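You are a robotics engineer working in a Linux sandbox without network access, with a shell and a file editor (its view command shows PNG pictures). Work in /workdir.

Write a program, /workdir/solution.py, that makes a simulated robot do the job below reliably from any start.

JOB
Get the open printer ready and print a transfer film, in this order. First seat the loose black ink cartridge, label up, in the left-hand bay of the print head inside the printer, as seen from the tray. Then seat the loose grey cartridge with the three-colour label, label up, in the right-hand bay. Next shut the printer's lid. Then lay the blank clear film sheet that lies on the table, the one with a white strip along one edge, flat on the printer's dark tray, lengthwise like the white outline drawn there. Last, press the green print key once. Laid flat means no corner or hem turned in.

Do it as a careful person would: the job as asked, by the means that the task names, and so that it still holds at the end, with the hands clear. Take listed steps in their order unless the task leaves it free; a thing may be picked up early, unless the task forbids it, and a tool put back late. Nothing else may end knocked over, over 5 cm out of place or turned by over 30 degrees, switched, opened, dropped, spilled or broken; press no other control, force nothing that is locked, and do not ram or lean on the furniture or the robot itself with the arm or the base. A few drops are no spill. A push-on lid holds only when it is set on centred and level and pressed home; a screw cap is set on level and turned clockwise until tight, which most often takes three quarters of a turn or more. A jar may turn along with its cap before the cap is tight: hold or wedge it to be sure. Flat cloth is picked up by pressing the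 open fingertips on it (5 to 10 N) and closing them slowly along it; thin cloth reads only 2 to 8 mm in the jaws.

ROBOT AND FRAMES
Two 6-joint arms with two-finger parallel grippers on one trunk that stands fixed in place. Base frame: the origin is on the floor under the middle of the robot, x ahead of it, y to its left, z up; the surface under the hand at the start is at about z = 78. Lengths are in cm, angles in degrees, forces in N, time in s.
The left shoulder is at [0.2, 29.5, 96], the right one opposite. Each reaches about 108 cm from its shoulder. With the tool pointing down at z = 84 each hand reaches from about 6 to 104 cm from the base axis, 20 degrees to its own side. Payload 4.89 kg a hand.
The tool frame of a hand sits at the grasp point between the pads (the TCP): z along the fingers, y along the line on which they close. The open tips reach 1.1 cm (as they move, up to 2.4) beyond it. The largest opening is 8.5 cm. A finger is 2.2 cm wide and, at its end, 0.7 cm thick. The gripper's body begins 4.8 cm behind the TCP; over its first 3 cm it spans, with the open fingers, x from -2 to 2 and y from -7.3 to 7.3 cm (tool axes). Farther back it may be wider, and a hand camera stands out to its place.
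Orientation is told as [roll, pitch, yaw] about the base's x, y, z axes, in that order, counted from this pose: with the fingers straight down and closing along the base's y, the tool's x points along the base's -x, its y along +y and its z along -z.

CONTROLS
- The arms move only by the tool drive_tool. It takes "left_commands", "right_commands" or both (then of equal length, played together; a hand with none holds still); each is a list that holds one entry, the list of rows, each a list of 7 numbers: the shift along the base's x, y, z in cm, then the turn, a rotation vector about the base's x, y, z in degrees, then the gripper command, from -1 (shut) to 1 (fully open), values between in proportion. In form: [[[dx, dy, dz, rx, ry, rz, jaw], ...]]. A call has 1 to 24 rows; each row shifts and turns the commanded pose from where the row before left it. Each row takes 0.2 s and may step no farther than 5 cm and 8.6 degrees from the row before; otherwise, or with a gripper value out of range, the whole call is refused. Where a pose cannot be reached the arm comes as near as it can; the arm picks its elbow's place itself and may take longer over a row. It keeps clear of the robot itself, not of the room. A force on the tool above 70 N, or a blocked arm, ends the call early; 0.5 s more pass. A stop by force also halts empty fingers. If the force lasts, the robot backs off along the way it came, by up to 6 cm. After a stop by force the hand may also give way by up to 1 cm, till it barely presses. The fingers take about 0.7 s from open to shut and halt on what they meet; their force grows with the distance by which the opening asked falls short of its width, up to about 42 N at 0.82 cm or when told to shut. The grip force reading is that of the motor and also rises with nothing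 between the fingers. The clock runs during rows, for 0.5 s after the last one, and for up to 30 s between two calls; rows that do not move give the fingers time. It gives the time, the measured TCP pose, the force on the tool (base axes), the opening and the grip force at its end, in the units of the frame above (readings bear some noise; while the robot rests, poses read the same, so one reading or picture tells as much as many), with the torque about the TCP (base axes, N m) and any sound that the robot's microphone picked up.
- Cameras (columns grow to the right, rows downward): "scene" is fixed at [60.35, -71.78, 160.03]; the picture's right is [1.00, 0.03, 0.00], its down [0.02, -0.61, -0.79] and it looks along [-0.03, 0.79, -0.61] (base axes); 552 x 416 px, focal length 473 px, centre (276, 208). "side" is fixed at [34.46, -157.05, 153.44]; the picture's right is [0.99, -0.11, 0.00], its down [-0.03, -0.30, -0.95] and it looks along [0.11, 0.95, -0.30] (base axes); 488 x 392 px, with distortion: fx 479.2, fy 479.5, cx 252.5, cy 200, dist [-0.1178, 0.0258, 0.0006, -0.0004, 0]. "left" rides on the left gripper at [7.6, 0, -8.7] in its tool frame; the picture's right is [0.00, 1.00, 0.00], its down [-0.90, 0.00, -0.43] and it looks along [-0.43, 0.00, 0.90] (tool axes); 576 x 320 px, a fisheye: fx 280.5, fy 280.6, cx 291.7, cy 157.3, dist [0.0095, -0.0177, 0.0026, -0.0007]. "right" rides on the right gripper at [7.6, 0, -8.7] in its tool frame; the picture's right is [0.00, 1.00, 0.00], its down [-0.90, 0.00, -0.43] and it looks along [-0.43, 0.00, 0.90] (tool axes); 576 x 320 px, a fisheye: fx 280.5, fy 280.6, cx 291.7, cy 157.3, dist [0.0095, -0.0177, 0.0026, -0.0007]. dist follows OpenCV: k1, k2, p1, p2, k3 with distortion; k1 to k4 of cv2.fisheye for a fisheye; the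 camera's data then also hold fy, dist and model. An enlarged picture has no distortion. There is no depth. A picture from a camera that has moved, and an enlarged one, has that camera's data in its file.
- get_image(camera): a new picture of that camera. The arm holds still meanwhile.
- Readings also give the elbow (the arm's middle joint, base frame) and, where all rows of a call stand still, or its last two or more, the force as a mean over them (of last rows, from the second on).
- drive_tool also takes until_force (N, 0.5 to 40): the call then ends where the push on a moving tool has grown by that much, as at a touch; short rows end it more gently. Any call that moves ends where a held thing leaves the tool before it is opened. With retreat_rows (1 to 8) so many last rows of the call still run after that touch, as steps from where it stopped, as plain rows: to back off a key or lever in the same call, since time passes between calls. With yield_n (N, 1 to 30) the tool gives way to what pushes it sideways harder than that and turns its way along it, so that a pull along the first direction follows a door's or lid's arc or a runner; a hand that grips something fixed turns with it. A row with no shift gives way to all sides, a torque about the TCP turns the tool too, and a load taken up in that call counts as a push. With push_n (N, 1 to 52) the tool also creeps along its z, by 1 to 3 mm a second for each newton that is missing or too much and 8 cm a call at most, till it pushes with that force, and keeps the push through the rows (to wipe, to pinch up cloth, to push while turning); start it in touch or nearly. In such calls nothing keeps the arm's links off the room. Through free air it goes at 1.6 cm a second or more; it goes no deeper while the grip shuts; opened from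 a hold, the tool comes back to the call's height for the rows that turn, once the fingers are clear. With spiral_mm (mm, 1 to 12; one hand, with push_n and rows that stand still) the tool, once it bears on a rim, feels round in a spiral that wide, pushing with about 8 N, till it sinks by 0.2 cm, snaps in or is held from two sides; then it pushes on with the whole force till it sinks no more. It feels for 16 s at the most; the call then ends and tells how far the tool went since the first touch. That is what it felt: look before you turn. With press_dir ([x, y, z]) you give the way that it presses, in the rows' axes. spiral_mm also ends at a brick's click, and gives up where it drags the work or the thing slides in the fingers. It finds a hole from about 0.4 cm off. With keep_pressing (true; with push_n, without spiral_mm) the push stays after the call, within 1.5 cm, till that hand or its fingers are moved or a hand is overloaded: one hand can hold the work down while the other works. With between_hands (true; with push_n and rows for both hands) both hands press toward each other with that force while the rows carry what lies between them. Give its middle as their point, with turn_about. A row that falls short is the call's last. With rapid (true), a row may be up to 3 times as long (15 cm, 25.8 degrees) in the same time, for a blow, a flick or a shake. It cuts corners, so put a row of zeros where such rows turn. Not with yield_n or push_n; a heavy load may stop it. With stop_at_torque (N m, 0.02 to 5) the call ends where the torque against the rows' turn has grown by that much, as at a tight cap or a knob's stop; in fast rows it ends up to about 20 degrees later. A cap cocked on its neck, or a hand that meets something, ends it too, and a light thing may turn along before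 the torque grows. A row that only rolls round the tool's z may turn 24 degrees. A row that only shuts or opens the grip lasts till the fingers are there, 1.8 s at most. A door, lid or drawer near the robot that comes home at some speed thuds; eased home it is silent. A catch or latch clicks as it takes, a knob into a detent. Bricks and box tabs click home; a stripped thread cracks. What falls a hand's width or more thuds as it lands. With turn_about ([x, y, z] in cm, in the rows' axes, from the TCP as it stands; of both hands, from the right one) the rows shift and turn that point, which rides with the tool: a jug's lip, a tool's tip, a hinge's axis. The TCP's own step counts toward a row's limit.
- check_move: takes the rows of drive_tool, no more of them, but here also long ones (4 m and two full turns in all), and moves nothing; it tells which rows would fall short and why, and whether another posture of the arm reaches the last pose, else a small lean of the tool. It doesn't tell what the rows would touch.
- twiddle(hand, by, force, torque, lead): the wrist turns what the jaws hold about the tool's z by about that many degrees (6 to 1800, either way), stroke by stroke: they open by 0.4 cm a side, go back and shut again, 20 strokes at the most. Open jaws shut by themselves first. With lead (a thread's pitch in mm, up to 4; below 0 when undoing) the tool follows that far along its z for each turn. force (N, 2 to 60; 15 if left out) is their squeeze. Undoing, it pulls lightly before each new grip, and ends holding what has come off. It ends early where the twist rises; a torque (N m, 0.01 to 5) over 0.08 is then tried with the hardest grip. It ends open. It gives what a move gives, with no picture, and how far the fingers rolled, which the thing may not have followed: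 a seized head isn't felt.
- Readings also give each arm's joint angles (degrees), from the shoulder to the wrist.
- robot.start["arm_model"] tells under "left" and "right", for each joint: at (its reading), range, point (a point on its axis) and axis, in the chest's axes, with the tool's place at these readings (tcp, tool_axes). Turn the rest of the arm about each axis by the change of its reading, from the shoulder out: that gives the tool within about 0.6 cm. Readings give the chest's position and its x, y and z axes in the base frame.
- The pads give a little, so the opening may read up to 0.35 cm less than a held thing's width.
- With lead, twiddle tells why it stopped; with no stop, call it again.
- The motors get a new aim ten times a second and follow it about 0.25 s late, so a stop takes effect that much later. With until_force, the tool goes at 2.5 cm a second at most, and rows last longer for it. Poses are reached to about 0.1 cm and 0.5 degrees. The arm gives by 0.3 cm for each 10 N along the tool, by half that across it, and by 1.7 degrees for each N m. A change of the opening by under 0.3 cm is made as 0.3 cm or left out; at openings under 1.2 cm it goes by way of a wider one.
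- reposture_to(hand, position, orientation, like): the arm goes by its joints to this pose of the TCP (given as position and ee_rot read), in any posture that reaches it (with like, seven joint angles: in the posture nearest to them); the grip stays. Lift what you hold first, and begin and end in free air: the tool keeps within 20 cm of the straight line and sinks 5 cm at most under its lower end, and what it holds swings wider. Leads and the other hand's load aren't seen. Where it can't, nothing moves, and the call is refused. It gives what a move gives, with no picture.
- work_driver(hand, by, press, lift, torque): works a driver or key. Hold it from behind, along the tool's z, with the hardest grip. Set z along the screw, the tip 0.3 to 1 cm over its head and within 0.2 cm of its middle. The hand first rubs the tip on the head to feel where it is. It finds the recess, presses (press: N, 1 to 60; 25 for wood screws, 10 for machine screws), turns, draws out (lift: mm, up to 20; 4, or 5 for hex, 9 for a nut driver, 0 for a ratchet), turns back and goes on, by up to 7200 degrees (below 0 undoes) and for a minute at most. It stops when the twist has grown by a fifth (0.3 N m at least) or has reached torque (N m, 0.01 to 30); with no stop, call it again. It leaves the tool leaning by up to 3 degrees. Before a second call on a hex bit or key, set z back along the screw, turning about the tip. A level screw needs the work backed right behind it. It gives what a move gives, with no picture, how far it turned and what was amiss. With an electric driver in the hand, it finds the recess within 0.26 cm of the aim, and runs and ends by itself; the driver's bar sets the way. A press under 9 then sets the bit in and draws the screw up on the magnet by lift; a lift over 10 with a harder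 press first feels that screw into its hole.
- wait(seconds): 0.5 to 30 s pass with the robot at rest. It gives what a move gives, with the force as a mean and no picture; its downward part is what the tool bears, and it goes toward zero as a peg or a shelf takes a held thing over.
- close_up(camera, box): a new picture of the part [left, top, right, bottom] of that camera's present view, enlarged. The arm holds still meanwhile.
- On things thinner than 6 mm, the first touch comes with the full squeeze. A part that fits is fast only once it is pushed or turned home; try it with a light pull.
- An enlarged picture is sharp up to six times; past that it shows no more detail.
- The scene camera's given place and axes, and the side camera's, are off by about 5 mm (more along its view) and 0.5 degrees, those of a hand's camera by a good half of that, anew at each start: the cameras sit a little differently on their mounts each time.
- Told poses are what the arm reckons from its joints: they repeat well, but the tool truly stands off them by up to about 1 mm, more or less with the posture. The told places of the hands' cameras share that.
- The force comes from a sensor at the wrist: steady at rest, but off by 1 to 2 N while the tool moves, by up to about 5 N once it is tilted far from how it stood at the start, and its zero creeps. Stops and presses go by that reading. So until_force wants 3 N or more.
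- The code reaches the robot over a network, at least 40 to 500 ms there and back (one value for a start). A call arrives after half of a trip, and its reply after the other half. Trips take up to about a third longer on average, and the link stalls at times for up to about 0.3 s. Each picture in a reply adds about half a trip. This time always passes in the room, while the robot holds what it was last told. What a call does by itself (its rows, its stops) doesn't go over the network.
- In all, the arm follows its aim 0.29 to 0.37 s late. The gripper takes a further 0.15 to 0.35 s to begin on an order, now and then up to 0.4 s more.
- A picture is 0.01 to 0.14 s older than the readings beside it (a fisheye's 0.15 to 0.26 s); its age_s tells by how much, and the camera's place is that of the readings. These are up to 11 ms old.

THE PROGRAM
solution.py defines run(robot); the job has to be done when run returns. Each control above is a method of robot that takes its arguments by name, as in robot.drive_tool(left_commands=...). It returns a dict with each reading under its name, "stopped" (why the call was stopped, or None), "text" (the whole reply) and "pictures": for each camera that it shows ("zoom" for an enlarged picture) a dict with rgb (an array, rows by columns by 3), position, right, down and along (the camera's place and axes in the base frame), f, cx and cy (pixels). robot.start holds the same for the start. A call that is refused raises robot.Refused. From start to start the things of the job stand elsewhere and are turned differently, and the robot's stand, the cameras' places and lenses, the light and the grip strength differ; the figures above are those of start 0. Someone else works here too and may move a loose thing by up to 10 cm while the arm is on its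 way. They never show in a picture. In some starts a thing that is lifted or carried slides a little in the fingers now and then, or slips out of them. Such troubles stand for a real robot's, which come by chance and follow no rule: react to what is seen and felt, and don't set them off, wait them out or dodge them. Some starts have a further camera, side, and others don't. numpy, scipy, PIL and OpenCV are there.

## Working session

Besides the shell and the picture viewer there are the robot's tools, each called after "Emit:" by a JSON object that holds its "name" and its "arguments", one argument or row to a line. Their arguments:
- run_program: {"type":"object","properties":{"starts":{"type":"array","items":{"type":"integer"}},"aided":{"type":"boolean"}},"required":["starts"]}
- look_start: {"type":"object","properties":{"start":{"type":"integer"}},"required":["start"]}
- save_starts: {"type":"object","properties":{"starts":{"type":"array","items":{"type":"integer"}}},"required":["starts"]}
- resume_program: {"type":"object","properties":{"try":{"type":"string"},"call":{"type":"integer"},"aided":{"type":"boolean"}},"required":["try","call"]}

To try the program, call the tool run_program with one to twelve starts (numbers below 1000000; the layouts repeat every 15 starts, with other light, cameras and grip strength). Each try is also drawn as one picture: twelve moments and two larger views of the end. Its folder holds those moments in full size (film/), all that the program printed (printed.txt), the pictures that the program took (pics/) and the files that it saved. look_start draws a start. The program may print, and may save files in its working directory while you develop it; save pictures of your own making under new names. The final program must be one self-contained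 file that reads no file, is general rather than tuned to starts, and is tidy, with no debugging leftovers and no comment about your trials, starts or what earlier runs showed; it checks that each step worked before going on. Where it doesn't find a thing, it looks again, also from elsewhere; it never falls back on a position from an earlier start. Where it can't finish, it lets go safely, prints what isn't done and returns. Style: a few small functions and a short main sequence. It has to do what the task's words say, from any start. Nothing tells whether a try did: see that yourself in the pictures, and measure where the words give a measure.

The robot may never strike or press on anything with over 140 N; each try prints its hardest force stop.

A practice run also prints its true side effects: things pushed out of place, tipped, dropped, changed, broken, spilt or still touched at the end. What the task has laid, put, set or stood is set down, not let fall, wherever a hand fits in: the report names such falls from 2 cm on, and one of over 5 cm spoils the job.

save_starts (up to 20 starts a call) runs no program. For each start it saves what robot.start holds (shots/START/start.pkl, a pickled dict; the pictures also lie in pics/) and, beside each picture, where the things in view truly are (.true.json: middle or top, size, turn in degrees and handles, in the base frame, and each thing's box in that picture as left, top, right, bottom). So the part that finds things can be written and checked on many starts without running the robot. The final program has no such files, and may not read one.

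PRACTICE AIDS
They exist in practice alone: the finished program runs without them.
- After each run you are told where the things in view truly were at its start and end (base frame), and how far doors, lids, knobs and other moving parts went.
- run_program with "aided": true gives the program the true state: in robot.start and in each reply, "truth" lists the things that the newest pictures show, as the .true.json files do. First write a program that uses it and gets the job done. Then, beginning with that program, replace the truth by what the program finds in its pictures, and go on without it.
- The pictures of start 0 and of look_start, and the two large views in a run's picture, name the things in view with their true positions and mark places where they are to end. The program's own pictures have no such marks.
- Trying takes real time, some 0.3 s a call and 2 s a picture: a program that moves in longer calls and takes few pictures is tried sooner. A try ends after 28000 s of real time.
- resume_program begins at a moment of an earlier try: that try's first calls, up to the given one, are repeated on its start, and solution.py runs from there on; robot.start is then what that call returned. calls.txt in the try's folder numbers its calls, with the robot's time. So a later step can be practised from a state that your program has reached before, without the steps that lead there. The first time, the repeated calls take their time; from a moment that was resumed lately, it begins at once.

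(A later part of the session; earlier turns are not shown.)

```bash
cd /workdir && cat -n sol.py | sed -n 1,380p
```

```text
     1	"""Seat both ink cartridges, shut the lid, lay the film on the tray and press the print key.
     2	
     3	Lengths are in cm and angles in degrees. The left hand does the work and finds things with its
     4	own camera. Measures of the printer count from the middle of its tray: x into the printer, y to
     5	the left, z up.
     6	"""
     7	import cv2
     8	import numpy as np
     9	from scipy.ndimage import gaussian_filter1d
    10	from scipy.optimize import least_squares
    11	from scipy.spatial.transform import Rotation
    12	
    13	TABLE = 78.0
    14	SHOULDER = np.array([0.2, 29.5, 96.0])
    15	TRAY_HEIGHT = 3.5
    16	CARTRIDGE = np.array([4.6, 2.6, 5.8])
    17	SUPPORTS = TABLE + np.array([0, 1.6, 3.3])
    18	
    19	
    20	class Mishap(Exception):
    21	    """Something went wrong in a step, which then starts afresh."""
    22	
    23	
    24	def require(condition, mishap):
    25	    if not condition:
    26	        raise Mishap(mishap)
    27	
    28	
    29	# ---------------------------------------------------------------- geometry
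    30	
    31	def turn(roll=0.0, pitch=0.0, yaw=0.0):
    32	    return Rotation.from_euler("xyz", [roll, pitch, yaw], degrees=True)
    33	
    34	
    35	def wrap(angle, period=360):
    36	    return (angle + period / 2) % period - period / 2
    37	
    38	
    39	class Pose:
    40	    """A place and an orientation; calling it maps points out of its own frame."""
    41	
    42	    def __init__(self, at, rot=turn()):
    43	        self.at, self.rot = np.array(at, float), rot
    44	
    45	    def __call__(self, points):
    46	        return self.at + np.asarray(points, float) @ self.rot.as_matrix().T
    47	
    48	    def __mul__(self, other):
    49	        return Pose(self(other.at), self.rot * other.rot)
    50	
    51	    def inverse(self):
    52	        return Pose(-self.rot.inv().apply(self.at), self.rot.inv())
    53	
    54	    def moved(self, x=0.0, y=0.0, z=0.0, roll=0.0, pitch=0.0, yaw=0.0):
    55	        """This pose, shifted and turned in its own axes."""
    56	        return self * Pose([x, y, z], turn(roll, pitch, yaw))
    57	
    58	    def raised(self, dz):
    59	        return Pose(self.at + [0, 0, dz], self.rot)
    60	
    61	    @property
    62	    def angles(self):
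    63	        return self.rot.as_euler("xyz", degrees=True)
    64	
    65	
    66	# ---------------------------------------------------------------- seeing
    67	
    68	class View:
    69	    """A picture of the hand's fisheye camera; mount corrects how the camera sits on the hand."""
    70	
    71	    def __init__(self, picture, mount):
    72	        axes = np.array([picture[name] for name in ("right", "down", "along")]).T
    73	        self.told = Pose(picture["position"], Rotation.from_matrix(axes))
    74	        self.lens, self.mount = picture, mount
    75	        self.image = picture["rgb"].astype(np.float32)
    76	
    77	    def pixels(self, points, mount=None):
    78	        camera = self.told.moved(*(self.mount if mount is None else mount))
    79	        x, y, z = np.moveaxis(camera.inverse()(points), -1, 0)
    80	        radius = np.hypot(x, y) + 1e-9
    81	        angle = np.arctan2(radius, z)
    82	        scale = angle * np.polyval([*self.lens["dist"][::-1], 1], angle ** 2) / radius
    83	        return np.stack([self.lens["cx"] + self.lens["f"] * scale * x,
    84	                         self.lens["cy"] + self.lens["fy"] * scale * y], -1)
    85	
    86	    def colours(self, pixels):
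    87	        return cv2.remap(self.image, pixels.astype(np.float32), None, cv2.INTER_LINEAR)
    88	
    89	    def sample(self, points):
    90	        return self.colours(self.pixels(points))
    91	
    92	
    93	def grid(half, step):
    94	    xs, ys = (step * np.arange(-round(h / step), round(h / step) + 1) for h in half)
    95	    return np.stack(np.meshgrid(xs, ys, [0.0], indexing="ij"), -1)[:, :, 0]
    96	
    97	
    98	def detail(image):
    99	    """The edges of an image with their contrast evened out, so that shade and glare count little."""
   100	    image = np.log(image + 12)
   101	    band = cv2.GaussianBlur(image, (0, 0), 1.0) - cv2.GaussianBlur(image, (0, 0), 2.5)
   102	    energy = cv2.GaussianBlur((band ** 2).mean(-1), (0, 0), 4.0)
   103	    return band / np.sqrt(energy + 0.001)[..., None]
   104	
   105	
   106	class Pattern:
   107	    """A flat design painted from patches (x, y, half x, half y, colour) on a ground."""
   108	
   109	    def __init__(self, step, half, ground, *patches):
   110	        self.step, self.half = step, np.array(half)
   111	        points = grid(half, step)[..., :2]
   112	        image = np.full((*points.shape[:2], 3), ground, np.float32)
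   113	        for x, y, half_x, half_y, colour in patches:
   114	            inside = (np.array([half_x, half_y]) - np.abs(points - [x, y])) / step + 0.5
   115	            image += np.clip(inside, 0, 1).prod(-1)[..., None] * (np.array(colour) - image)
   116	        self.detail = detail(image)
   117	
   118	    def scores(self, image):
   119	        """The correlation with each part of an image; near zero where that is blank."""
   120	        window = np.ones(self.detail.shape[:2], np.float32)
   121	        energy = np.maximum(cv2.matchTemplate((image ** 2).sum(-1), window, cv2.TM_CCORR), 0.1 * window.size)
   122	        return cv2.matchTemplate(image, self.detail, cv2.TM_CCORR) / np.sqrt(energy) / np.linalg.norm(self.detail)
   123	
   124	
   125	def search(views, pattern, planes, reach, rival=None):
   126	    """Slide the pattern over each plane, up to reach from its origin; give the best score and pose.
   127	    Places where a rival pattern fits better are passed over."""
   128	    points = grid(pattern.half + reach, pattern.step)
   129	    rows, columns = pattern.detail.shape[:2]
   130	    found = []
   131	    for plane in planes:
   132	        images = [detail(view.sample(plane(points))) for view in views]
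   133	        scores = np.mean([pattern.scores(image) for image in images], 0)
   134	        if rival:
   135	            scores[np.mean([rival.scores(image) for image in images], 0) > scores] = 0
   136	        _, score, _, (column, row) = cv2.minMaxLoc(scores)
   137	        found.append((score, plane.moved(*points[row + rows // 2, column + columns // 2])))
   138	    return max(found, key=lambda match: match[0])
   139	
   140	
   141	def level_planes(centre, heights, yaws):
   142	    return [Pose([*centre[:2], z], turn(yaw=yaw)) for z in heights for yaw in yaws]
   143	
   144	
   145	LIGHT_INSIDE, DARK_INSIDE, EITHER, THIN_LINE = range(4)
   146	
   147	
   148	def wire(corners, kind, spacing):
   149	    """Short pieces (middle, run, kind) of the edges that join the corners."""
   150	    pieces = []
   151	    for start, end in zip(np.array(corners[:-1], float), np.array(corners[1:], float)):
   152	        count = max(1, round(np.linalg.norm(end - start) / spacing))
   153	        run = (end - start) / (count + 0.5)
   154	        pieces += [[*(start + run * (i + 0.75)), *run, kind] for i in range(count)]
   155	    return pieces
   156	
   157	
   158	def frame(x, half_x, half_y, kind, spacing):
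   159	    signs = ((1, 1), (-1, 1), (-1, -1), (1, -1), (1, 1))
   160	    return wire([(x + i * half_x, j * half_y, 0) for i, j in signs], kind, spacing)
   161	
   162	
   163	def find_edges(view, pieces, pose, mount, reach):
   164	    """Look across each piece, up to reach pixels; give where it shows, its normal and if it is seen."""
   165	    middle, run, kind = pieces[:, :3], pieces[:, 3:6], pieces[:, 6:]
   166	    along = view.pixels(pose(middle[:, None] + np.linspace(-0.5, 0.5, 7)[:, None] * run[:, None]), mount)
   167	    centre, tangent = along[:, 3], along[:, -1] - along[:, 0]
   168	    normal = tangent[:, ::-1] * [1, -1] / np.linalg.norm(tangent, axis=1, keepdims=True)
   169	    offsets = np.arange(-reach - 4, reach + 4, 0.1)
   170	    profile = np.mean([view.colours(line[:, None] + offsets[:, None] * normal[:, None]).mean(-1)
   171	                       for line in along.swapaxes(0, 1)], 0)
   172	    slope = gaussian_filter1d(profile, 8, order=1) * 10
   173	    smooth = gaussian_filter1d(profile, 8)
   174	    before, after = np.roll(smooth, 25, 1), np.roll(smooth, -25, 1)
   175	    ridge = (smooth - (before + after) / 2 - np.abs(before - after) / 4) / 2
   176	    strength = np.choose(kind.astype(int), [slope, -slope, np.abs(slope), ridge])
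   177	    strength = strength * np.clip(1 - 0.6 * (offsets / reach) ** 2, 0, 1) * (np.abs(offsets) <= reach)
   178	    shift = offsets[strength.argmax(1)]
   179	    seen = (strength.max(1) > 1.2) & (np.abs(shift) < reach - 0.15)
   180	    seen &= np.all((centre > 3) & (centre < np.array(view.image.shape[1::-1]) - 3), axis=1)
   181	    return centre + shift[:, None] * normal, normal, seen
   182	
   183	
   184	def fit(views, pieces, pose, free, reaches=(4, 2), mount_too=False):
   185	    """Move a wire model onto the edges in the views. free names what may change of x, y, z, roll,
   186	    pitch and yaw. Gives the pose, the camera's mount and the share of pieces that found their edge."""
   187	    pieces, free = np.array(pieces), free.split()
   188	
   189	    def unpack(x):
   190	        mount = views[0].mount + x[len(free):] if mount_too else views[0].mount
   191	        return pose.moved(**dict(zip(free, x))), mount
   192	
   193	    def misses(x, edges):
   194	        placed, mount = unpack(x)
   195	        return np.concatenate([((view.pixels(placed(pieces[:, :3]), mount) - target) * normal).sum(1)[seen]
   196	                               for view, (target, normal, seen) in zip(views, edges)] + [0.1 * x])
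   197	
   198	    x = np.zeros(len(free) + 6 * mount_too)
   199	    for reach in reaches:
   200	        edges = [find_edges(view, pieces, *unpack(x), reach) for view in views]
   201	        result = least_squares(misses, x, args=(edges,), loss="soft_l1", f_scale=0.3)
   202	        x = result.x
   203	    return *unpack(x), np.sum(np.abs(result.fun[:-len(x)]) < 1) / len(pieces) / len(views)
   204	
   205	
   206	# ---------------------------------------------------------------- what the things look like
   207	
   208	def label(*inks):
   209	    stripes = [(0.245, y, 0.74, 0.35, ink) for y, ink in zip((0.7, 0, -0.7), inks)]
   210	    return Pattern(0.1, (2.6, 1.6), 80, (0, 0, 2.28, 1.28, 220), (1.71, 0, 0.2, 1.02, 150),
   211	                   (-1.3, 0, 0.2, 1.03, 160), *stripes)
   212	
   213	
   214	PRINTER = Pattern(0.3, (18, 23), 100, (2, 3, 18, 16.2, 70), (0, -12.8, 16, 0.7, 30), (0.2, -17.6, 16.7, 3.8, 220),
   215	                  (0, 0, 14.95, 10.6, 170), (0, 0, 14.75, 10.4, 70), (-13, 0, 1, 1.9, 130),
   216	                  (-13.2, -17.6, 1, 1, (200, 90, 80)), (-6.1, -17.6, 1, 1, (90, 170, 100)),
   217	                  (1.1, -17.6, 1, 1, (90, 120, 190)))
   218	LABELS = {"black": label(40, 40, 40), "colour": label((70, 200, 220), (225, 70, 150), (230, 215, 70))}
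   219	SHADES = {"black": (30,), "colour": (200, 50)}
   220	BAY = Pattern(0.08, (3.3, 2.3), 45, (0, 0, 2.85, 1.85, 80), (0, 0, 2.45, 1.45, 40))
   221	
   222	OUTLINE_WIRE = frame(0, 14.8, 10.45, THIN_LINE, 1.5)
   223	BAY_WIRE = frame(0, 2.85, 1.85, LIGHT_INSIDE, 0.7) + frame(0, 2.45, 1.45, DARK_INSIDE, 0.7)
   224	LABEL_WIRE = frame(0, 2.28, 1.28, LIGHT_INSIDE, 0.6) + frame(0.245, 0.74, 1.05, DARK_INSIDE, 0.5)
   225	HELD_WIRE = LABEL_WIRE + wire([(-2.3, 1.3, -5.8), (-2.3, -1.3, -5.8)], EITHER, 0.3)
   226	STRIP_WIRE = frame(0, 10.5, 0.5, LIGHT_INSIDE, 1.0)
   227	
   228	
   229	# ---------------------------------------------------------------- the hand
   230	
   231	def bearing(point):
   232	    x, y, _ = point - SHOULDER
   233	    return np.degrees(np.arctan2(y, x))
   234	
   235	
   236	def distance(point):
   237	    return np.hypot(*(point - SHOULDER)[:2])
   238	
   239	
   240	def lean(point):
   241	    """How far the fingers must lean forward for the arm to reach down to this point."""
   242	    return np.clip(2.5 * (distance(point) - 87), 0, 25)
   243	
   244	
   245	def vantage(point, height):
   246	    """The steepest pose within reach from which the hand's camera sees a point from this height."""
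   247	    for pitch in range(10, -50, -5):
   248	        pose = Pose(point, turn(pitch=pitch)).moved(x=7.6 - 0.25 * height, z=height - 8.7)
   249	        if np.linalg.norm(pose([-10, 0, 24.2]) - SHOULDER) < 79:
   250	            break
   251	    return pose
   252	
   253	
   254	class Hand:
   255	    """An arm with its gripper and camera. Its turn counts from fingers down, closing along y."""
   256	
   257	    def __init__(self, robot, side):
   258	        self.robot, self.side, self.now = robot, side, robot.start
   259	        self.gap, self.mount = 8.5, np.zeros(6)
   260	
   261	    def read(self, name):
   262	        return np.array(self.now[f"{self.side}_{name}"], float)
   263	
   264	    @property
   265	    def pose(self):
   266	        return Pose(self.read("position"), turn(*self.read("ee_rot")))
   267	
   268	    def drive(self, moves, gaps, **options):
   269	        """Play rows of shift and turn, each with its opening; tell whether all of them ran."""
   270	        rows = [[*map(float, move), float(gap) / 4.25 - 1] for move, gap in zip(moves, gaps)]
   271	        self.gap = gaps[-1]
   272	        for first in range(0, len(rows), 24):
   273	            self.now = self.robot.drive_tool(**{f"{self.side}_commands": [rows[first:first + 24]]}, **options)
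   274	            if self.now["stopped"]:
   275	                return False
   276	        return True
   277	
   278	    def toward(self, goal, step, **options):
   279	        """Move straight toward the goal, turning the way for which the wrist has room."""
   280	        start, shift = self.read("ee_rot"), goal.at - self.pose.at
   281	        swing = wrap(goal.angles - start)
   282	        wrist = self.read("joint angles")[6] - bearing(goal.at) + bearing(self.pose.at)
   283	        swing[2] = np.clip(wrap(wrist + swing[2]), -173, 173) - wrist
   284	        count = int(max(np.linalg.norm(shift) / step, np.abs(swing).sum() / min(7, 3 * step))) + 1
   285	        turns = [turn(*(start + swing * row / count)) for row in range(count + 1)]
   286	        moves = [[*shift / count, *(b * a.inv()).as_rotvec(degrees=True)] for a, b in zip(turns, turns[1:])]
   287	        return self.drive(moves, [self.gap] * count, **options)
   288	
   289	    def go(self, goal, step=4.0, gap=None, **options):
   290	        """Move through free air."""
   291	        self.gap = self.gap if gap is None else gap
   292	        require(self.toward(goal, step, **options), f"the hand was stopped: {self.now['stopped']}")
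   293	        require(np.linalg.norm(self.pose.at - goal.at) < 1.5, "the hand fell short of its goal")
   294	
   295	    def touch(self, goal, force=5, step=0.4):
   296	        """Move toward the goal until something is felt; tell whether it was."""
   297	        return not self.toward(goal, step, until_force=force)
   298	
   299	    def grip(self, *gaps, **options):
   300	        self.drive(np.zeros((len(gaps), 6)), gaps, **options)
   301	
   302	    def look(self, pose=None):
   303	        """Take a picture, from as near to this pose as the arm comes."""
   304	        require(not pose or self.toward(pose, 4), f"the hand was stopped: {self.now['stopped']}")
   305	        self.now = self.robot.wait(seconds=0.5)
   306	        return View(self.robot.get_image(camera=self.side)["pictures"][self.side], self.mount)
   307	
   308	
   309	class Job:
   310	    """What is known of the room: the printer, where the labels sit when seated, and where things last were."""
   311	    printer = None
   312	
   313	    def __init__(self):
   314	        self.seats, self.last = {}, {}
   315	
   316	    def clear(self):
   317	        """A pose over the tray from which the hand has a free way to everything."""
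   318	        return self.printer.moved(-8, 5, 22)
   319	
   320	    def clearance(self, point):
   321	        """The height at which a thing is carried clear of all that lies between here and the tray."""
   322	        return self.printer.at[2] + (11.7 if self.printer.inverse()(point)[0] > 13 else 4.2)
   323	
   324	
   325	# ---------------------------------------------------------------- the printer
   326	
   327	def find_printer(hand, job):
   328	    """Find the tray, then fit the printer's pose and the camera's mount to its outline seen from all round."""
   329	    for y in (5, -15, 25):
   330	        view = hand.look(Pose([52, y, 125], turn(pitch=-8)))
   331	        score, printer = search([view], PRINTER, level_planes([62, y], [TABLE + TRAY_HEIGHT], range(-30, 31, 5)), 30)
   332	        if score > 0.33:
   333	            break
   334	    require(score > 0.33, "the printer was not found")
   335	    views = [hand.look(printer.moved(x, y, z, 0, pitch, yaw)) for x, y, z, pitch, yaw in (
   336	        (-4, 0, 35, 0, 0), (-6, -6, 13, 0, 90), (-8, 8, 13, 0, 0), (-12, -6, 18, -35, 0), (4, 6, 16, 0, -90),
   337	        (10, -4, 16, -10, 0))]
   338	    printer, mount, share = fit(views, OUTLINE_WIRE, printer, "x y z yaw", (14, 6, 2.5), mount_too=True)
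   339	    require(share > 0.6, "the outline on the tray was not made out")
   340	    job.printer, hand.mount = printer, mount
   341	
   342	
   343	def look_into(hand, seat):
   344	    return hand.look(seat.moved(z=8.7, pitch=-lean(seat.at)))
   345	
   346	
   347	def find_bays(hand, job):
   348	    hand.go(job.printer.moved(8, 7, 20))
   349	    for kind, y in (("colour", 7), ("black", 14)):
   350	        seat = job.printer.moved(21.3, y, 8.3)
   351	        view = look_into(hand, seat)
   352	        _, rim = search([view], BAY, [seat.raised(-3.3)], 2)
   353	        rim, _, share = fit([view], BAY_WIRE, rim, "x y", (3, 2))
   354	        require(share > 0.6, f"the bay for the {kind} cartridge was not made out")
   355	        job.seats[kind] = rim.raised(3.3)
   356	    hand.go(job.clear())
   357	
   358	
   359	# ---------------------------------------------------------------- the cartridges
   360	
   361	def search_label(views, kind, planes, reach):
   362	    rival = next(pattern for name, pattern in LABELS.items() if name != kind)
   363	    return search(views, LABELS[kind], planes, reach, rival)
   364	
   365	
   366	def look_round(hand, point, height):
   367	    """Three views of a point, from above and from both sides."""
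   368	    over = vantage(point, height)
   369	    return [hand.look(over.moved(y=y)) for y in (-7, 7, 0)]
   370	
   371	
   372	def find_standing(views, kind, near, reach):
   373	    """The pose of the label of a cartridge that stands near this point, or None."""
   374	    score, label = search_label(views, kind, level_planes(near, SUPPORTS + CARTRIDGE[2], range(0, 360, 10)), reach)
   375	    label, _, share = fit(views, LABEL_WIRE, label, "x y z yaw")
   376	    return label if score > 0.55 and share > 0.7 else None
   377	
   378	
   379	def find_fallen(views, kind, near, reach):
   380	    """The pose of the plain top face of a fallen cartridge and its length, width and height, or None."""
```

```bash
cd /workdir && cat -n sol.py | sed -n '381,$p'; echo ------; cat dbg.py; echo ------; cat d1.py; echo -----; cat mk3.sh; echo ----; cat t8.py
```

```text
   381	    found = []
   382	    for size in ((5.8, 4.6, 2.6), (5.8, 2.6, 4.6), (4.6, 2.6, 5.8)):
   383	        half = np.array(size[:2]) / 2
   384	        for shade in SHADES[kind]:
   385	            pattern = Pattern(0.15, half + 0.6, 100, (0, 0, *half, shade))
   386	            score, face = search(views, pattern, level_planes(near, SUPPORTS + size[2], range(0, 180, 10)), reach)
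   387	            face, _, share = fit(views, frame(0, *half, EITHER, 0.6), face, "x y z yaw")
   388	            found.append((score * share, face, size))
   389	    quality, face, size = max(found, key=lambda match: match[0])
   390	    return (face, size) if quality > 0.35 else None
   391	
   392	
   393	def find_cartridge(hand, job, kind):
   394	    """Give the pose of the standing cartridge's label. Look where it last was and then farther and
   395	    farther off; one that has fallen over is stood up first."""
   396	    last = job.last.get(kind, job.printer([-28, 28, 0]))
   397	    spots = [job.printer([x, y, 0]) for x in (-30, -8, 14) for y in (-18, 6, 30) if x < 0 or y < 20]
   398	    for spot in [last, *sorted(spots, key=lambda spot: np.linalg.norm(spot - last))]:
   399	        views = look_round(hand, np.array([*spot[:2], TABLE + 6]), 40)
   400	        label = find_standing(views, kind, spot, 19)
   401	        label = label and find_standing(look_round(hand, label.at, 24), kind, label.at, 2)
   402	        if label:
   403	            return label
   404	        fallen = kind in job.last and find_fallen(views, kind, spot, 19)
   405	        fallen = fallen and find_fallen(look_round(hand, fallen[0].at, 24), kind, fallen[0].at, 3)
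   406	        if fallen:
   407	            stand_up(hand, job, kind, *fallen)
   408	            return find_cartridge(hand, job, kind)
   409	    job.last[kind] = last
   410	    raise Mishap(f"the {kind} cartridge was not found")
   411	
   412	
   413	def take(hand, hold, width):
   414	    """Come down on a cartridge with open fingers and grip it."""
   415	    hand.go(hold.raised(np.clip(hand.pose.at[2] - hold.at[2], 4, 12)), gap=width + 2.6)
   416	    hand.go(hold.raised(3.5))
   417	    require(not hand.touch(hold), "the fingers met something on their way down")
   418	    hand.grip(0)
   419	    require(abs(hand.read("width") - width) < 0.5, "the fingers did not close on the cartridge")
   420	
   421	
   422	def set_down(hand, pose):
   423	    """Lower the held cartridge until it rests, about at this pose of the hand, and let it go."""
   424	    hand.go(pose.raised(3), step=1.5)
   425	    hand.touch(pose.raised(-1.5))
   426	    hand.grip(hand.read("width") + 2)
   427	    hand.go(hand.pose.raised(10), step=1.5)
   428	
   429	
   430	def stand_up(hand, job, kind, face, size):
   431	    """Bring a fallen cartridge to the tray, grip it there at a slant and turn its label end up."""
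   432	    length, width, height = size
   433	    face = face.moved(yaw=0 if abs(wrap(face.angles[2] - bearing(face.at))) < 90 else 180)
   434	    hold = Pose([0, 0, 0.2], face.rot.inv() * turn(pitch=-lean(face.at)) * face.rot)
   435	    laid = job.printer.moved(-8, 3, height, yaw=90)
   436	    job.last[kind] = face.at
   437	    take(hand, face * hold, width)
   438	    hand.go(hand.pose.raised(max(3, job.clearance(face.at) + height - face.at[2])), step=1.5)
   439	    end = (hand.pose * hold.inverse()).moved(-length / 2, 0, -height / 2, pitch=-90)
   440	    score, _ = search([hand.look()], LABELS[kind], [end.moved(yaw=yaw) for yaw in range(0, 360, 90)], 0.6)
   441	    goal = laid.moved(yaw=180 if score > 0.45 else 0) * hold
   442	    hand.go(Pose([*goal.at[:2], hand.pose.at[2]], goal.rot), step=1.5)
   443	    job.last[kind] = laid.at
   444	    set_down(hand, goal)
   445	    slant = laid.moved(x=length / 2 - 1.2, pitch=55)
   446	    take(hand, slant, width)
   447	    hand.go(slant.raised(length), step=1.5)
   448	    upright = slant.raised(length - 1.2 - height).moved(pitch=-90)
   449	    hand.go(upright.raised(4), step=1.5)
   450	    set_down(hand, upright)
   451	
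   452	
   453	def grasp(hand, kind, label, tilt):
   454	    """Take a standing cartridge by its sides, near the top; give its label's pose in the hand."""
   455	    hold = Pose([0, 0, -1.4], turn(pitch=-tilt)).moved(z=1.1)
   456	    hand.go((label * hold).raised(12), gap=6)
   457	    view = hand.look((label * hold).raised(5))
   458	    score, label = search_label([view], kind, [label], 1)
   459	    require(score > 0.55, f"the {kind} cartridge is no longer where it was")
   460	    label, _, _ = fit([view], LABEL_WIRE, label, "x y yaw")
   461	    take(hand, label * hold, CARTRIDGE[1])
   462	    return hold.inverse()
   463	
   464	
   465	def in_hand(hand, kind, held):
   466	    """See how the cartridge sits between the fingers now."""
   467	    require(abs(hand.read("width") - CARTRIDGE[1]) < 0.5, f"the {kind} cartridge is not in the hand")
   468	    view = hand.look()
   469	    planes = [(hand.pose * held).raised(-slide) for slide in np.arange(0, 2, 0.3)]
   470	    _, label = search([view], LABELS[kind], planes, 0.6)
   471	    label, _, share = fit([view], HELD_WIRE, label, "x y z pitch", (8, 4, 2))
   472	    return hand.pose.inverse() * label if share > 0.55 else held
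   473	
   474	
   475	def insert(hand, seat):
   476	    """Lower the hand to the pose that seats its cartridge, feeling for the bay if it meets the rim."""
   477	    hand.touch(seat.raised(-0.8), force=6)
   478	    if hand.pose.at[2] > seat.at[2] + 1.5 and hand.read("width") > 1:
   479	        hand.grip(0, 0, 0, push_n=8, spiral_mm=5, press_dir=[0, 0, -1])
   480	    require(hand.pose.at[2] < seat.at[2] + 1.5, "the cartridge did not go into its bay")
   481	
   482	
   483	def seat_cartridge(hand, job, kind):
   484	    seat, printer = job.seats[kind], job.printer
   485	    label = find_cartridge(hand, job, kind)
   486	    job.last[kind] = label.at
   487	    held = grasp(hand, kind, label, lean(seat.at))
   488	    low, high = printer.at[2] + 10, printer.at[2] + 17.5
   489	    way = [label.raised(max(low - label.at[2], 2)), printer.moved(-10, 5, 10), printer.moved(9, 7, 10),
   490	           printer.moved(9, 7, 17.5), seat.raised(high - seat.at[2]), seat.raised(4.2)]
   491	    try:
   492	        for stop in way:
   493	            held = in_hand(hand, kind, held)
   494	            hand.go(stop * held.inverse(), step=2)
   495	        held = in_hand(hand, kind, held)
   496	        hand.go(seat.raised(3.2) * held.inverse(), step=0.5, until_force=6)
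   497	        insert(hand, seat * held.inverse())
   498	    finally:
   499	        job.last[kind] = (hand.pose * held).at
   500	    hand.grip(4.2)
   501	    hand.go(hand.pose.raised(4.5), step=1.5)
   502	    hand.grip(8.5)
   503	    score, _ = search_label([look_into(hand, seat)], kind, [seat], 0.4)
   504	    require(score > 0.65, f"the {kind} cartridge does not sit in its bay")
   505	    hand.go(job.clear())
   506	
   507	
   508	# ---------------------------------------------------------------- the lid
   509	
   510	def shut_lid(hand, job):
   511	    """Tip the open lid forward with the shut fingers, then ease it home by its tab and feel that it is down."""
   512	    def on_lid(angle, y, out, off, pitch):
   513	        """The hand with the lid open by this angle: out from the hinge and off the lid's top face."""
   514	        at = job.printer.moved(30.8, y, 11.5, pitch=angle)([-out, 0, off])
   515	        return Pose(at, job.printer.rot * turn(pitch=pitch))
   516	
   517	    def behind_rim(angle, clearance=0.0):
   518	        return on_lid(angle, 12, 15.8, 0, 0.7 * (105 - angle) - 55).moved(x=1.1 + clearance, z=0.3)
   519	
   520	    def at_tab(angle, clearance=0.0):
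   521	        return on_lid(angle, 0, 17.9 + clearance, -0.85, max(angle - 90, -72)).moved(yaw=-90)
   522	
   523	    hand.go(job.printer.moved(10, 12, 34, pitch=-55), gap=0)
   524	    hand.go(job.printer.moved(32, 12, 33.5, pitch=-55))
   525	    hand.go(behind_rim(105, 1.5), step=2)
   526	    for angle in range(105, 44, -10):
   527	        hand.go(behind_rim(angle), step=0.8)
   528	    hand.go(hand.pose.raised(5))
   529	    hand.go(Pose(job.printer([8, 5, 31]), at_tab(45).rot), gap=6)
   530	    hand.go(at_tab(45, 5))
   531	    hand.go(at_tab(45), step=1, until_force=5)
   532	    hand.grip(1.6)
   533	    for angle, step in ((35, 0.4), (25, 0.4), (15, 0.4), (8, 0.4), (1, 0.1)):
   534	        hand.touch(at_tab(angle), force=8, step=step)
   535	    hand.grip(3.5)
   536	    hand.go(at_tab(5, 4))
   537	    hand.go(job.printer.moved(5, 0, 25, pitch=-25), gap=0)
   538	    hand.go(job.printer.moved(18, 4, 20, pitch=-25))
   539	    felt = hand.touch(job.printer.moved(18, 4, 13, pitch=-25))
   540	    require(felt and hand.pose.at[2] < job.printer.at[2] + 14.6, "the lid is not shut")
   541	    hand.go(hand.pose.raised(5))
   542	    hand.go(job.clear(), gap=8.5)
   543	
   544	
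   545	# ---------------------------------------------------------------- the film
   546	
   547	STRIP_OFFSET = 14.35
   548	
   549	
   550	def search_strip(view, centre, reach):
   551	    """Find a band as long as the film's strip that is whiter than the ground on both its sides."""
   552	    points = grid((reach + 13, reach + 13), 0.25)
   553	    found = []
   554	    for plane in level_planes(centre, centre[2:], range(0, 180, 2)):
   555	        white = view.sample(plane(points)).min(-1)
   556	        ground = np.maximum(np.roll(white, 4, 1), np.roll(white, -4, 1))
   557	        band = np.clip((cv2.erode(white, np.ones((1, 3))) - ground) / 60, 0, 1)
   558	        scores = 2 * cv2.blur(band, (1, 85)) - 101 / 85 * cv2.blur(band, (1, 101))
   559	        _, score, _, (column, row) = cv2.minMaxLoc(scores[52:-52, 52:-52])
   560	        found.append((score, plane.moved(*points[row + 52, column + 52])))
   561	    return max(found, key=lambda match: match[0])
   562	
   563	
   564	def find_film(hand, guess):
   565	    """The pose of the film's middle, with y toward its strip. Only the strip shows, so of its two
   566	    sides the sheet is taken to lie on the one nearer the guess."""
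   567	    for x, y in ((0, 0), (-8, 10), (8, -10)):
   568	        spot = guess([x, STRIP_OFFSET + y, 0])
   569	        view = hand.look(vantage(spot, 38))
   570	        score, strip = search_strip(view, spot, 20)
   571	        strip, _, share = fit([view], STRIP_WIRE, strip, "x y yaw")
   572	        if score > 0.6 and share > 0.7:
   573	            sides = [strip.moved(yaw=yaw).moved(y=-STRIP_OFFSET) for yaw in (0, 180)]
   574	            return min(sides, key=lambda film: np.linalg.norm(film.at - guess.at))
   575	    raise Mishap("the film was not found")
   576	
   577	
   578	def misplacement(film, goal):
   579	    corners = [(x, y, 0) for x in (-10.5, 10.5) for y in (-14.85, 14.85)]
   580	    return np.abs(film(corners) - goal(corners)).max()
   581	
   582	
   583	def press_on(hand, film):
   584	    """Set the open fingertips on the middle of the film."""
   585	    hand.go(film.raised(15), gap=8.4)
   586	    hand.go(film.raised(2.6))
   587	    require(hand.touch(film, force=4, step=0.3), "the fingertips found nothing under them")
   588	
   589	
   590	def carry_film(hand, film, goal):
   591	    """Pinch the film up into a loop, carry it to the goal and let it spread there."""
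   592	    press_on(hand, film)
   593	    _, _, share = fit([hand.look()], STRIP_WIRE, film.moved(y=STRIP_OFFSET), "x y yaw", (12, 4))
   594	    require(share > 0.4, "the film is no longer where it was")
   595	    hand.grip(8.4, 8.4, push_n=5)
   596	    hand.grip(*np.linspace(8.4, 3.5, 10), push_n=5)
   597	    hand.go(hand.pose.raised(18), step=1.2)
   598	    hand.go(goal.raised(17), step=1.4)
   599	    for height in (14, 11, 8, 5, 2.7):
   600	        hand.go(goal.raised(height), step=1)
   601	    hand.grip(*np.linspace(3.5, 8.4, 10), 8.4, 8.4)
   602	    hand.go(goal.raised(8), step=0.6)
   603	
   604	
   605	def slide_film(hand, film, goal):
   606	    press_on(hand, film)
   607	    hand.grip(8.4, 8.4, push_n=4)
   608	    hand.toward(goal.raised(hand.pose.at[2] - goal.at[2]), 0.2, push_n=4)
   609	    hand.go(hand.pose.raised(6), step=1)
   610	
   611	
   612	def lay_film(hand, job):
   613	    goal = job.printer.moved(yaw=-90)
   614	    film = find_film(hand, job.printer.moved(-32, 0, -TRAY_HEIGHT))
   615	    carry_film(hand, film, goal)
   616	    for _ in range(3):
   617	        film = find_film(hand, goal)
   618	        if misplacement(film, goal) < 0.5:
   619	            break
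   620	        slide_film(hand, film, goal)
   621	    require(misplacement(film, goal) < 1.5, "the film does not lie on the outline")
   622	
   623	
   624	# ---------------------------------------------------------------- the print key
   625	
   626	def tray_is_out(hand, job):
   627	    view = hand.look(vantage(job.printer([-12, 0, 0]), 34))
   628	    front = wire([(-14.8, 10.45, 0), (-14.8, -10.45, 0)], THIN_LINE, 1.0)
   629	    return fit([view], front, job.printer, "x", (3, 2))[2] > 0.5
   630	
   631	
   632	def press_print(hand, job):
   633	    def greenness(key):
   634	        red, green, blue = view.sample(key(grid((0.8, 0.8), 0.1))).mean((0, 1))
   635	        return green - (red + blue) / 2
   636	
   637	    keys = [job.printer.moved(x, -17.3, 2) for x in (-13.5, -6.5, 0.5)]
   638	    view = hand.look(vantage(keys[1].at, 24))
   639	    key = max(keys, key=greenness)
   640	    hand.go(key.raised(8), gap=0)
   641	    hand.go(key.raised(3.3))
   642	    hand.grip(0)
   643	    hand.touch(key.raised(1.5), step=0.15)
   644	    hand.go(key.raised(10))
   645	    hand.grip(8.5)
   646	    hand.robot.wait(seconds=3)
   647	    require(not tray_is_out(hand, job), "the printer did not start")
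   648	    for _ in range(10):
   649	        hand.robot.wait(seconds=5)
   650	        if tray_is_out(hand, job):
   651	            break
   652	
   653	
   654	# ---------------------------------------------------------------- the job
   655	
   656	def back_off(hand, job):
   657	    """Put down whatever cartridge is in the hand, on the tray, and take the open hand clear."""
   658	    hand.toward(Pose([*hand.pose.at[:2], max(hand.pose.at[2] + 3, TABLE + 23)], hand.pose.rot), 2)
   659	    if hand.gap == 0 and hand.read("width") > 1:
   660	        spot = Pose(job.printer([-8, 3, 0]), turn(0, hand.read("ee_rot")[1], 0))
   661	        hand.toward(spot.raised(20), 2)
   662	        hand.toward(spot.raised(10), 2)
   663	        hand.touch(spot)
   664	        job.last.update({kind: hand.pose.at for kind in list(job.last)[-1:]})
   665	        hand.grip(8.5)
   666	        hand.toward(spot.raised(20), 2)
   667	    hand.grip(8.5)
   668	    if job.printer:
   669	        hand.toward(job.clear(), 4)
   670	
   671	
   672	def persist(hand, job, step, tries, *arguments):
   673	    for _ in range(tries):
   674	        try:
   675	            step(hand, job, *arguments)
   676	            return True
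   677	        except (Mishap, hand.robot.Refused) as mishap:
   678	            print(f"{step.__name__}: {mishap}")
   679	            back_off(hand, job)
   680	    return False
   681	
   682	
   683	STEPS = (("find the printer", find_printer, 2),
   684	         ("find the bays", find_bays, 2),
   685	         ("seat the black cartridge", seat_cartridge, 3, "black"),
   686	         ("seat the colour cartridge", seat_cartridge, 3, "colour"),
   687	         ("shut the lid", shut_lid, 2),
   688	         ("lay the film on the tray", lay_film, 4),
   689	         ("press the print key", press_print, 1))
   690	
   691	
   692	def run(robot):
   693	    Hand(robot, "right").toward(Pose([25, -45, 122]), 4)
   694	    hand, job = Hand(robot, "left"), Job()
   695	    for index, (_, *step) in enumerate(STEPS):
   696	        if not persist(hand, job, *step):
   697	            print("Not done:", ", ".join(name for name, *_ in STEPS[index:]))
   698	            return
   699	    print("The film is printed.")
------


# ======== debugging wrapper
import builtins, pickle, sys, time
np.set_printoptions(precision=2, suppress=True, linewidth=200)
def log(*a):
    with open('log.txt', 'a') as f: builtins.print(*a, file=f)
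def print(*a):
    log('!!', *a); builtins.print(*[str(x)[:70] for x in a])
def things(r):
    t = r.get('truth', [])
    return {x['name']: x for x in (t if isinstance(t, list) else t.get('things', []))}
def who():
    f = sys._getframe(2); out = []
    while f and f.f_code.co_name not in ('persist', 'run'):
        if not f.f_code.co_name.startswith(('<', '_')): out.append(f.f_code.co_name)
        f = f.f_back
    return '/'.join(out[::-1])
_drive, _look, _fit, _search = Hand.drive, Hand.look, fit, search
def _d(self, moves, gaps, **o):
    r = _drive(self, moves, gaps, **o); L = self.now; k = self.side
    log(who(), 't', L['t'], L[k + '_position'], L[k + '_ee_rot'], 'F', L[k + '_ft_force'], 'w', L[k + '_width'], 'j7', L[k + '_joint angles'][6], (L['stopped'] or '')[:130],
        *[l for l in L['text'].split('\n') if not l.startswith(('left', 'right', 'chest', 't:', 'stopped', 'truth'))])
    return r
N = [0]; TRUTH = {}
def _l(self, pose=None):
    v = _look(self, pose); t = things(LAST[0]); TRUTH.update(t); N[0] += 1
    pickle.dump(dict(v.lens, truth=t, tcp=self.pose.at, rot=self.read('ee_rot'), mount=self.mount, who=who()), open('%03d.pkl' % N[0], 'wb'))
    log('  PIC', N[0], who(), *[(k[:6], x.get('centre'), x.get('yaw'), x.get('tilt')) for k, x in t.items() if 'ink c' in k or 'blank' in k])
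    return v
def _f(views, pieces, pose, free, *a, **k):
    r = _fit(views, pieces, pose, free, *a, **k); log('  fit', who(), r[0].at, r[0].angles, 'share %.2f' % r[2], r[1] if k else ''); return r
def _s(views, pattern, planes, *a, **k):
    t0 = time.time(); r = _search(views, pattern, planes, *a, **k); log('  search', who(), '%.2f' % r[0], r[1].at, r[1].angles, '%.1fs' % (time.time() - t0)); return r
Hand.drive, Hand.look, fit, search = _d, _l, _f, _s
_ss = search_strip
def search_strip(*a):
    r = _ss(*a); log('  strip', '%.2f' % r[0], r[1].at, r[1].angles); return r

LAST = [None]; _run = run
class Spy:
    def __init__(s, robot): s.r = robot
    def __getattr__(s, n): return getattr(s.r, n)
    def get_image(s, **k): LAST[0] = s.r.get_image(**k); return LAST[0]
def run(robot): _run(Spy(robot))
------

def run(robot):
    robot = Spy(robot)
    Hand(robot, "right").toward(Pose([25, -45, 122]), 4)
    hand, job = Hand(robot, "left"), Job()
    find_printer(hand, job)
    rng = np.random.default_rng(int(robot.start['left_position'][0] * 1000))
    for kind in ('black', 'colour'):
        for i in range(DROPS + 1):
            ok = False
            for attempt in range(2):
                try:
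                    label = find_cartridge(hand, job, kind)
                    job.last[kind] = label.at
                    held = grasp(hand, kind, label, 0); ok = True; break
                except Mishap as m:
                    print('mishap', m); back_off(hand, job)
            if not ok: print('LOST', kind); break
            try:
                hand.go(hand.pose.raised(8), step=2)
                if i == DROPS:
                    hand.go(job.printer.moved(-8, 3, 14)); hand.go(job.printer.moved(10, -7 if kind == 'black' else 0, 14)); set_down(hand, job.printer.moved(10, -7 if kind == 'black' else 0, 5.5)); break
                u = rng.uniform()
                p = job.printer([-28 + 38 * u, 25 * max(0, 1 - 2.2 * u) + 5 + rng.normal() * 4, 10.5])
                hand.go(Pose(p, turn(rng.uniform(-25, 25), rng.uniform(-35, 35), rng.uniform(-60, 60))), step=2)
                hand.grip(8.5)
            except Mishap as m: print('slip', m)
            job.last[kind] = hand.pose.at + [*rng.normal(size=2) * 4, 0]
            hand.grip(8.5); hand.toward(hand.pose.raised(10), 3)
            log('DROP', kind, hand.pose.at - job.printer.at)
DROPS = 3
-----
cat /workdir/sol.py /workdir/dbg.py $1 > /workdir/solution.py
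----
from sol import *
import pickle,time
np.set_printoptions(precision=2,suppress=True,linewidth=200)
def V(d,n):
    p=pickle.load(open(f'runs/{d}/{n:03d}.pkl','rb')); v=View(p,p['mount']); v.truth=p['truth']; v.hand=Pose(p['tcp'],turn(*p['rot'])); return v
if __name__=='__main__':
  for d,spot in (('016_start22',[36.5,34,84.5]),('016_start19',[41.5,29,84.5])):
    v=V(d,10)
    for k in LABELS:
        t0=time.time(); s,P=search_label([v],k,level_planes(spot,[84.5],range(0,360,10)),22); print(k,s,P.at,P.angles,v.truth[k+' ink cartridge']['centre'],time.time()-t0)
```

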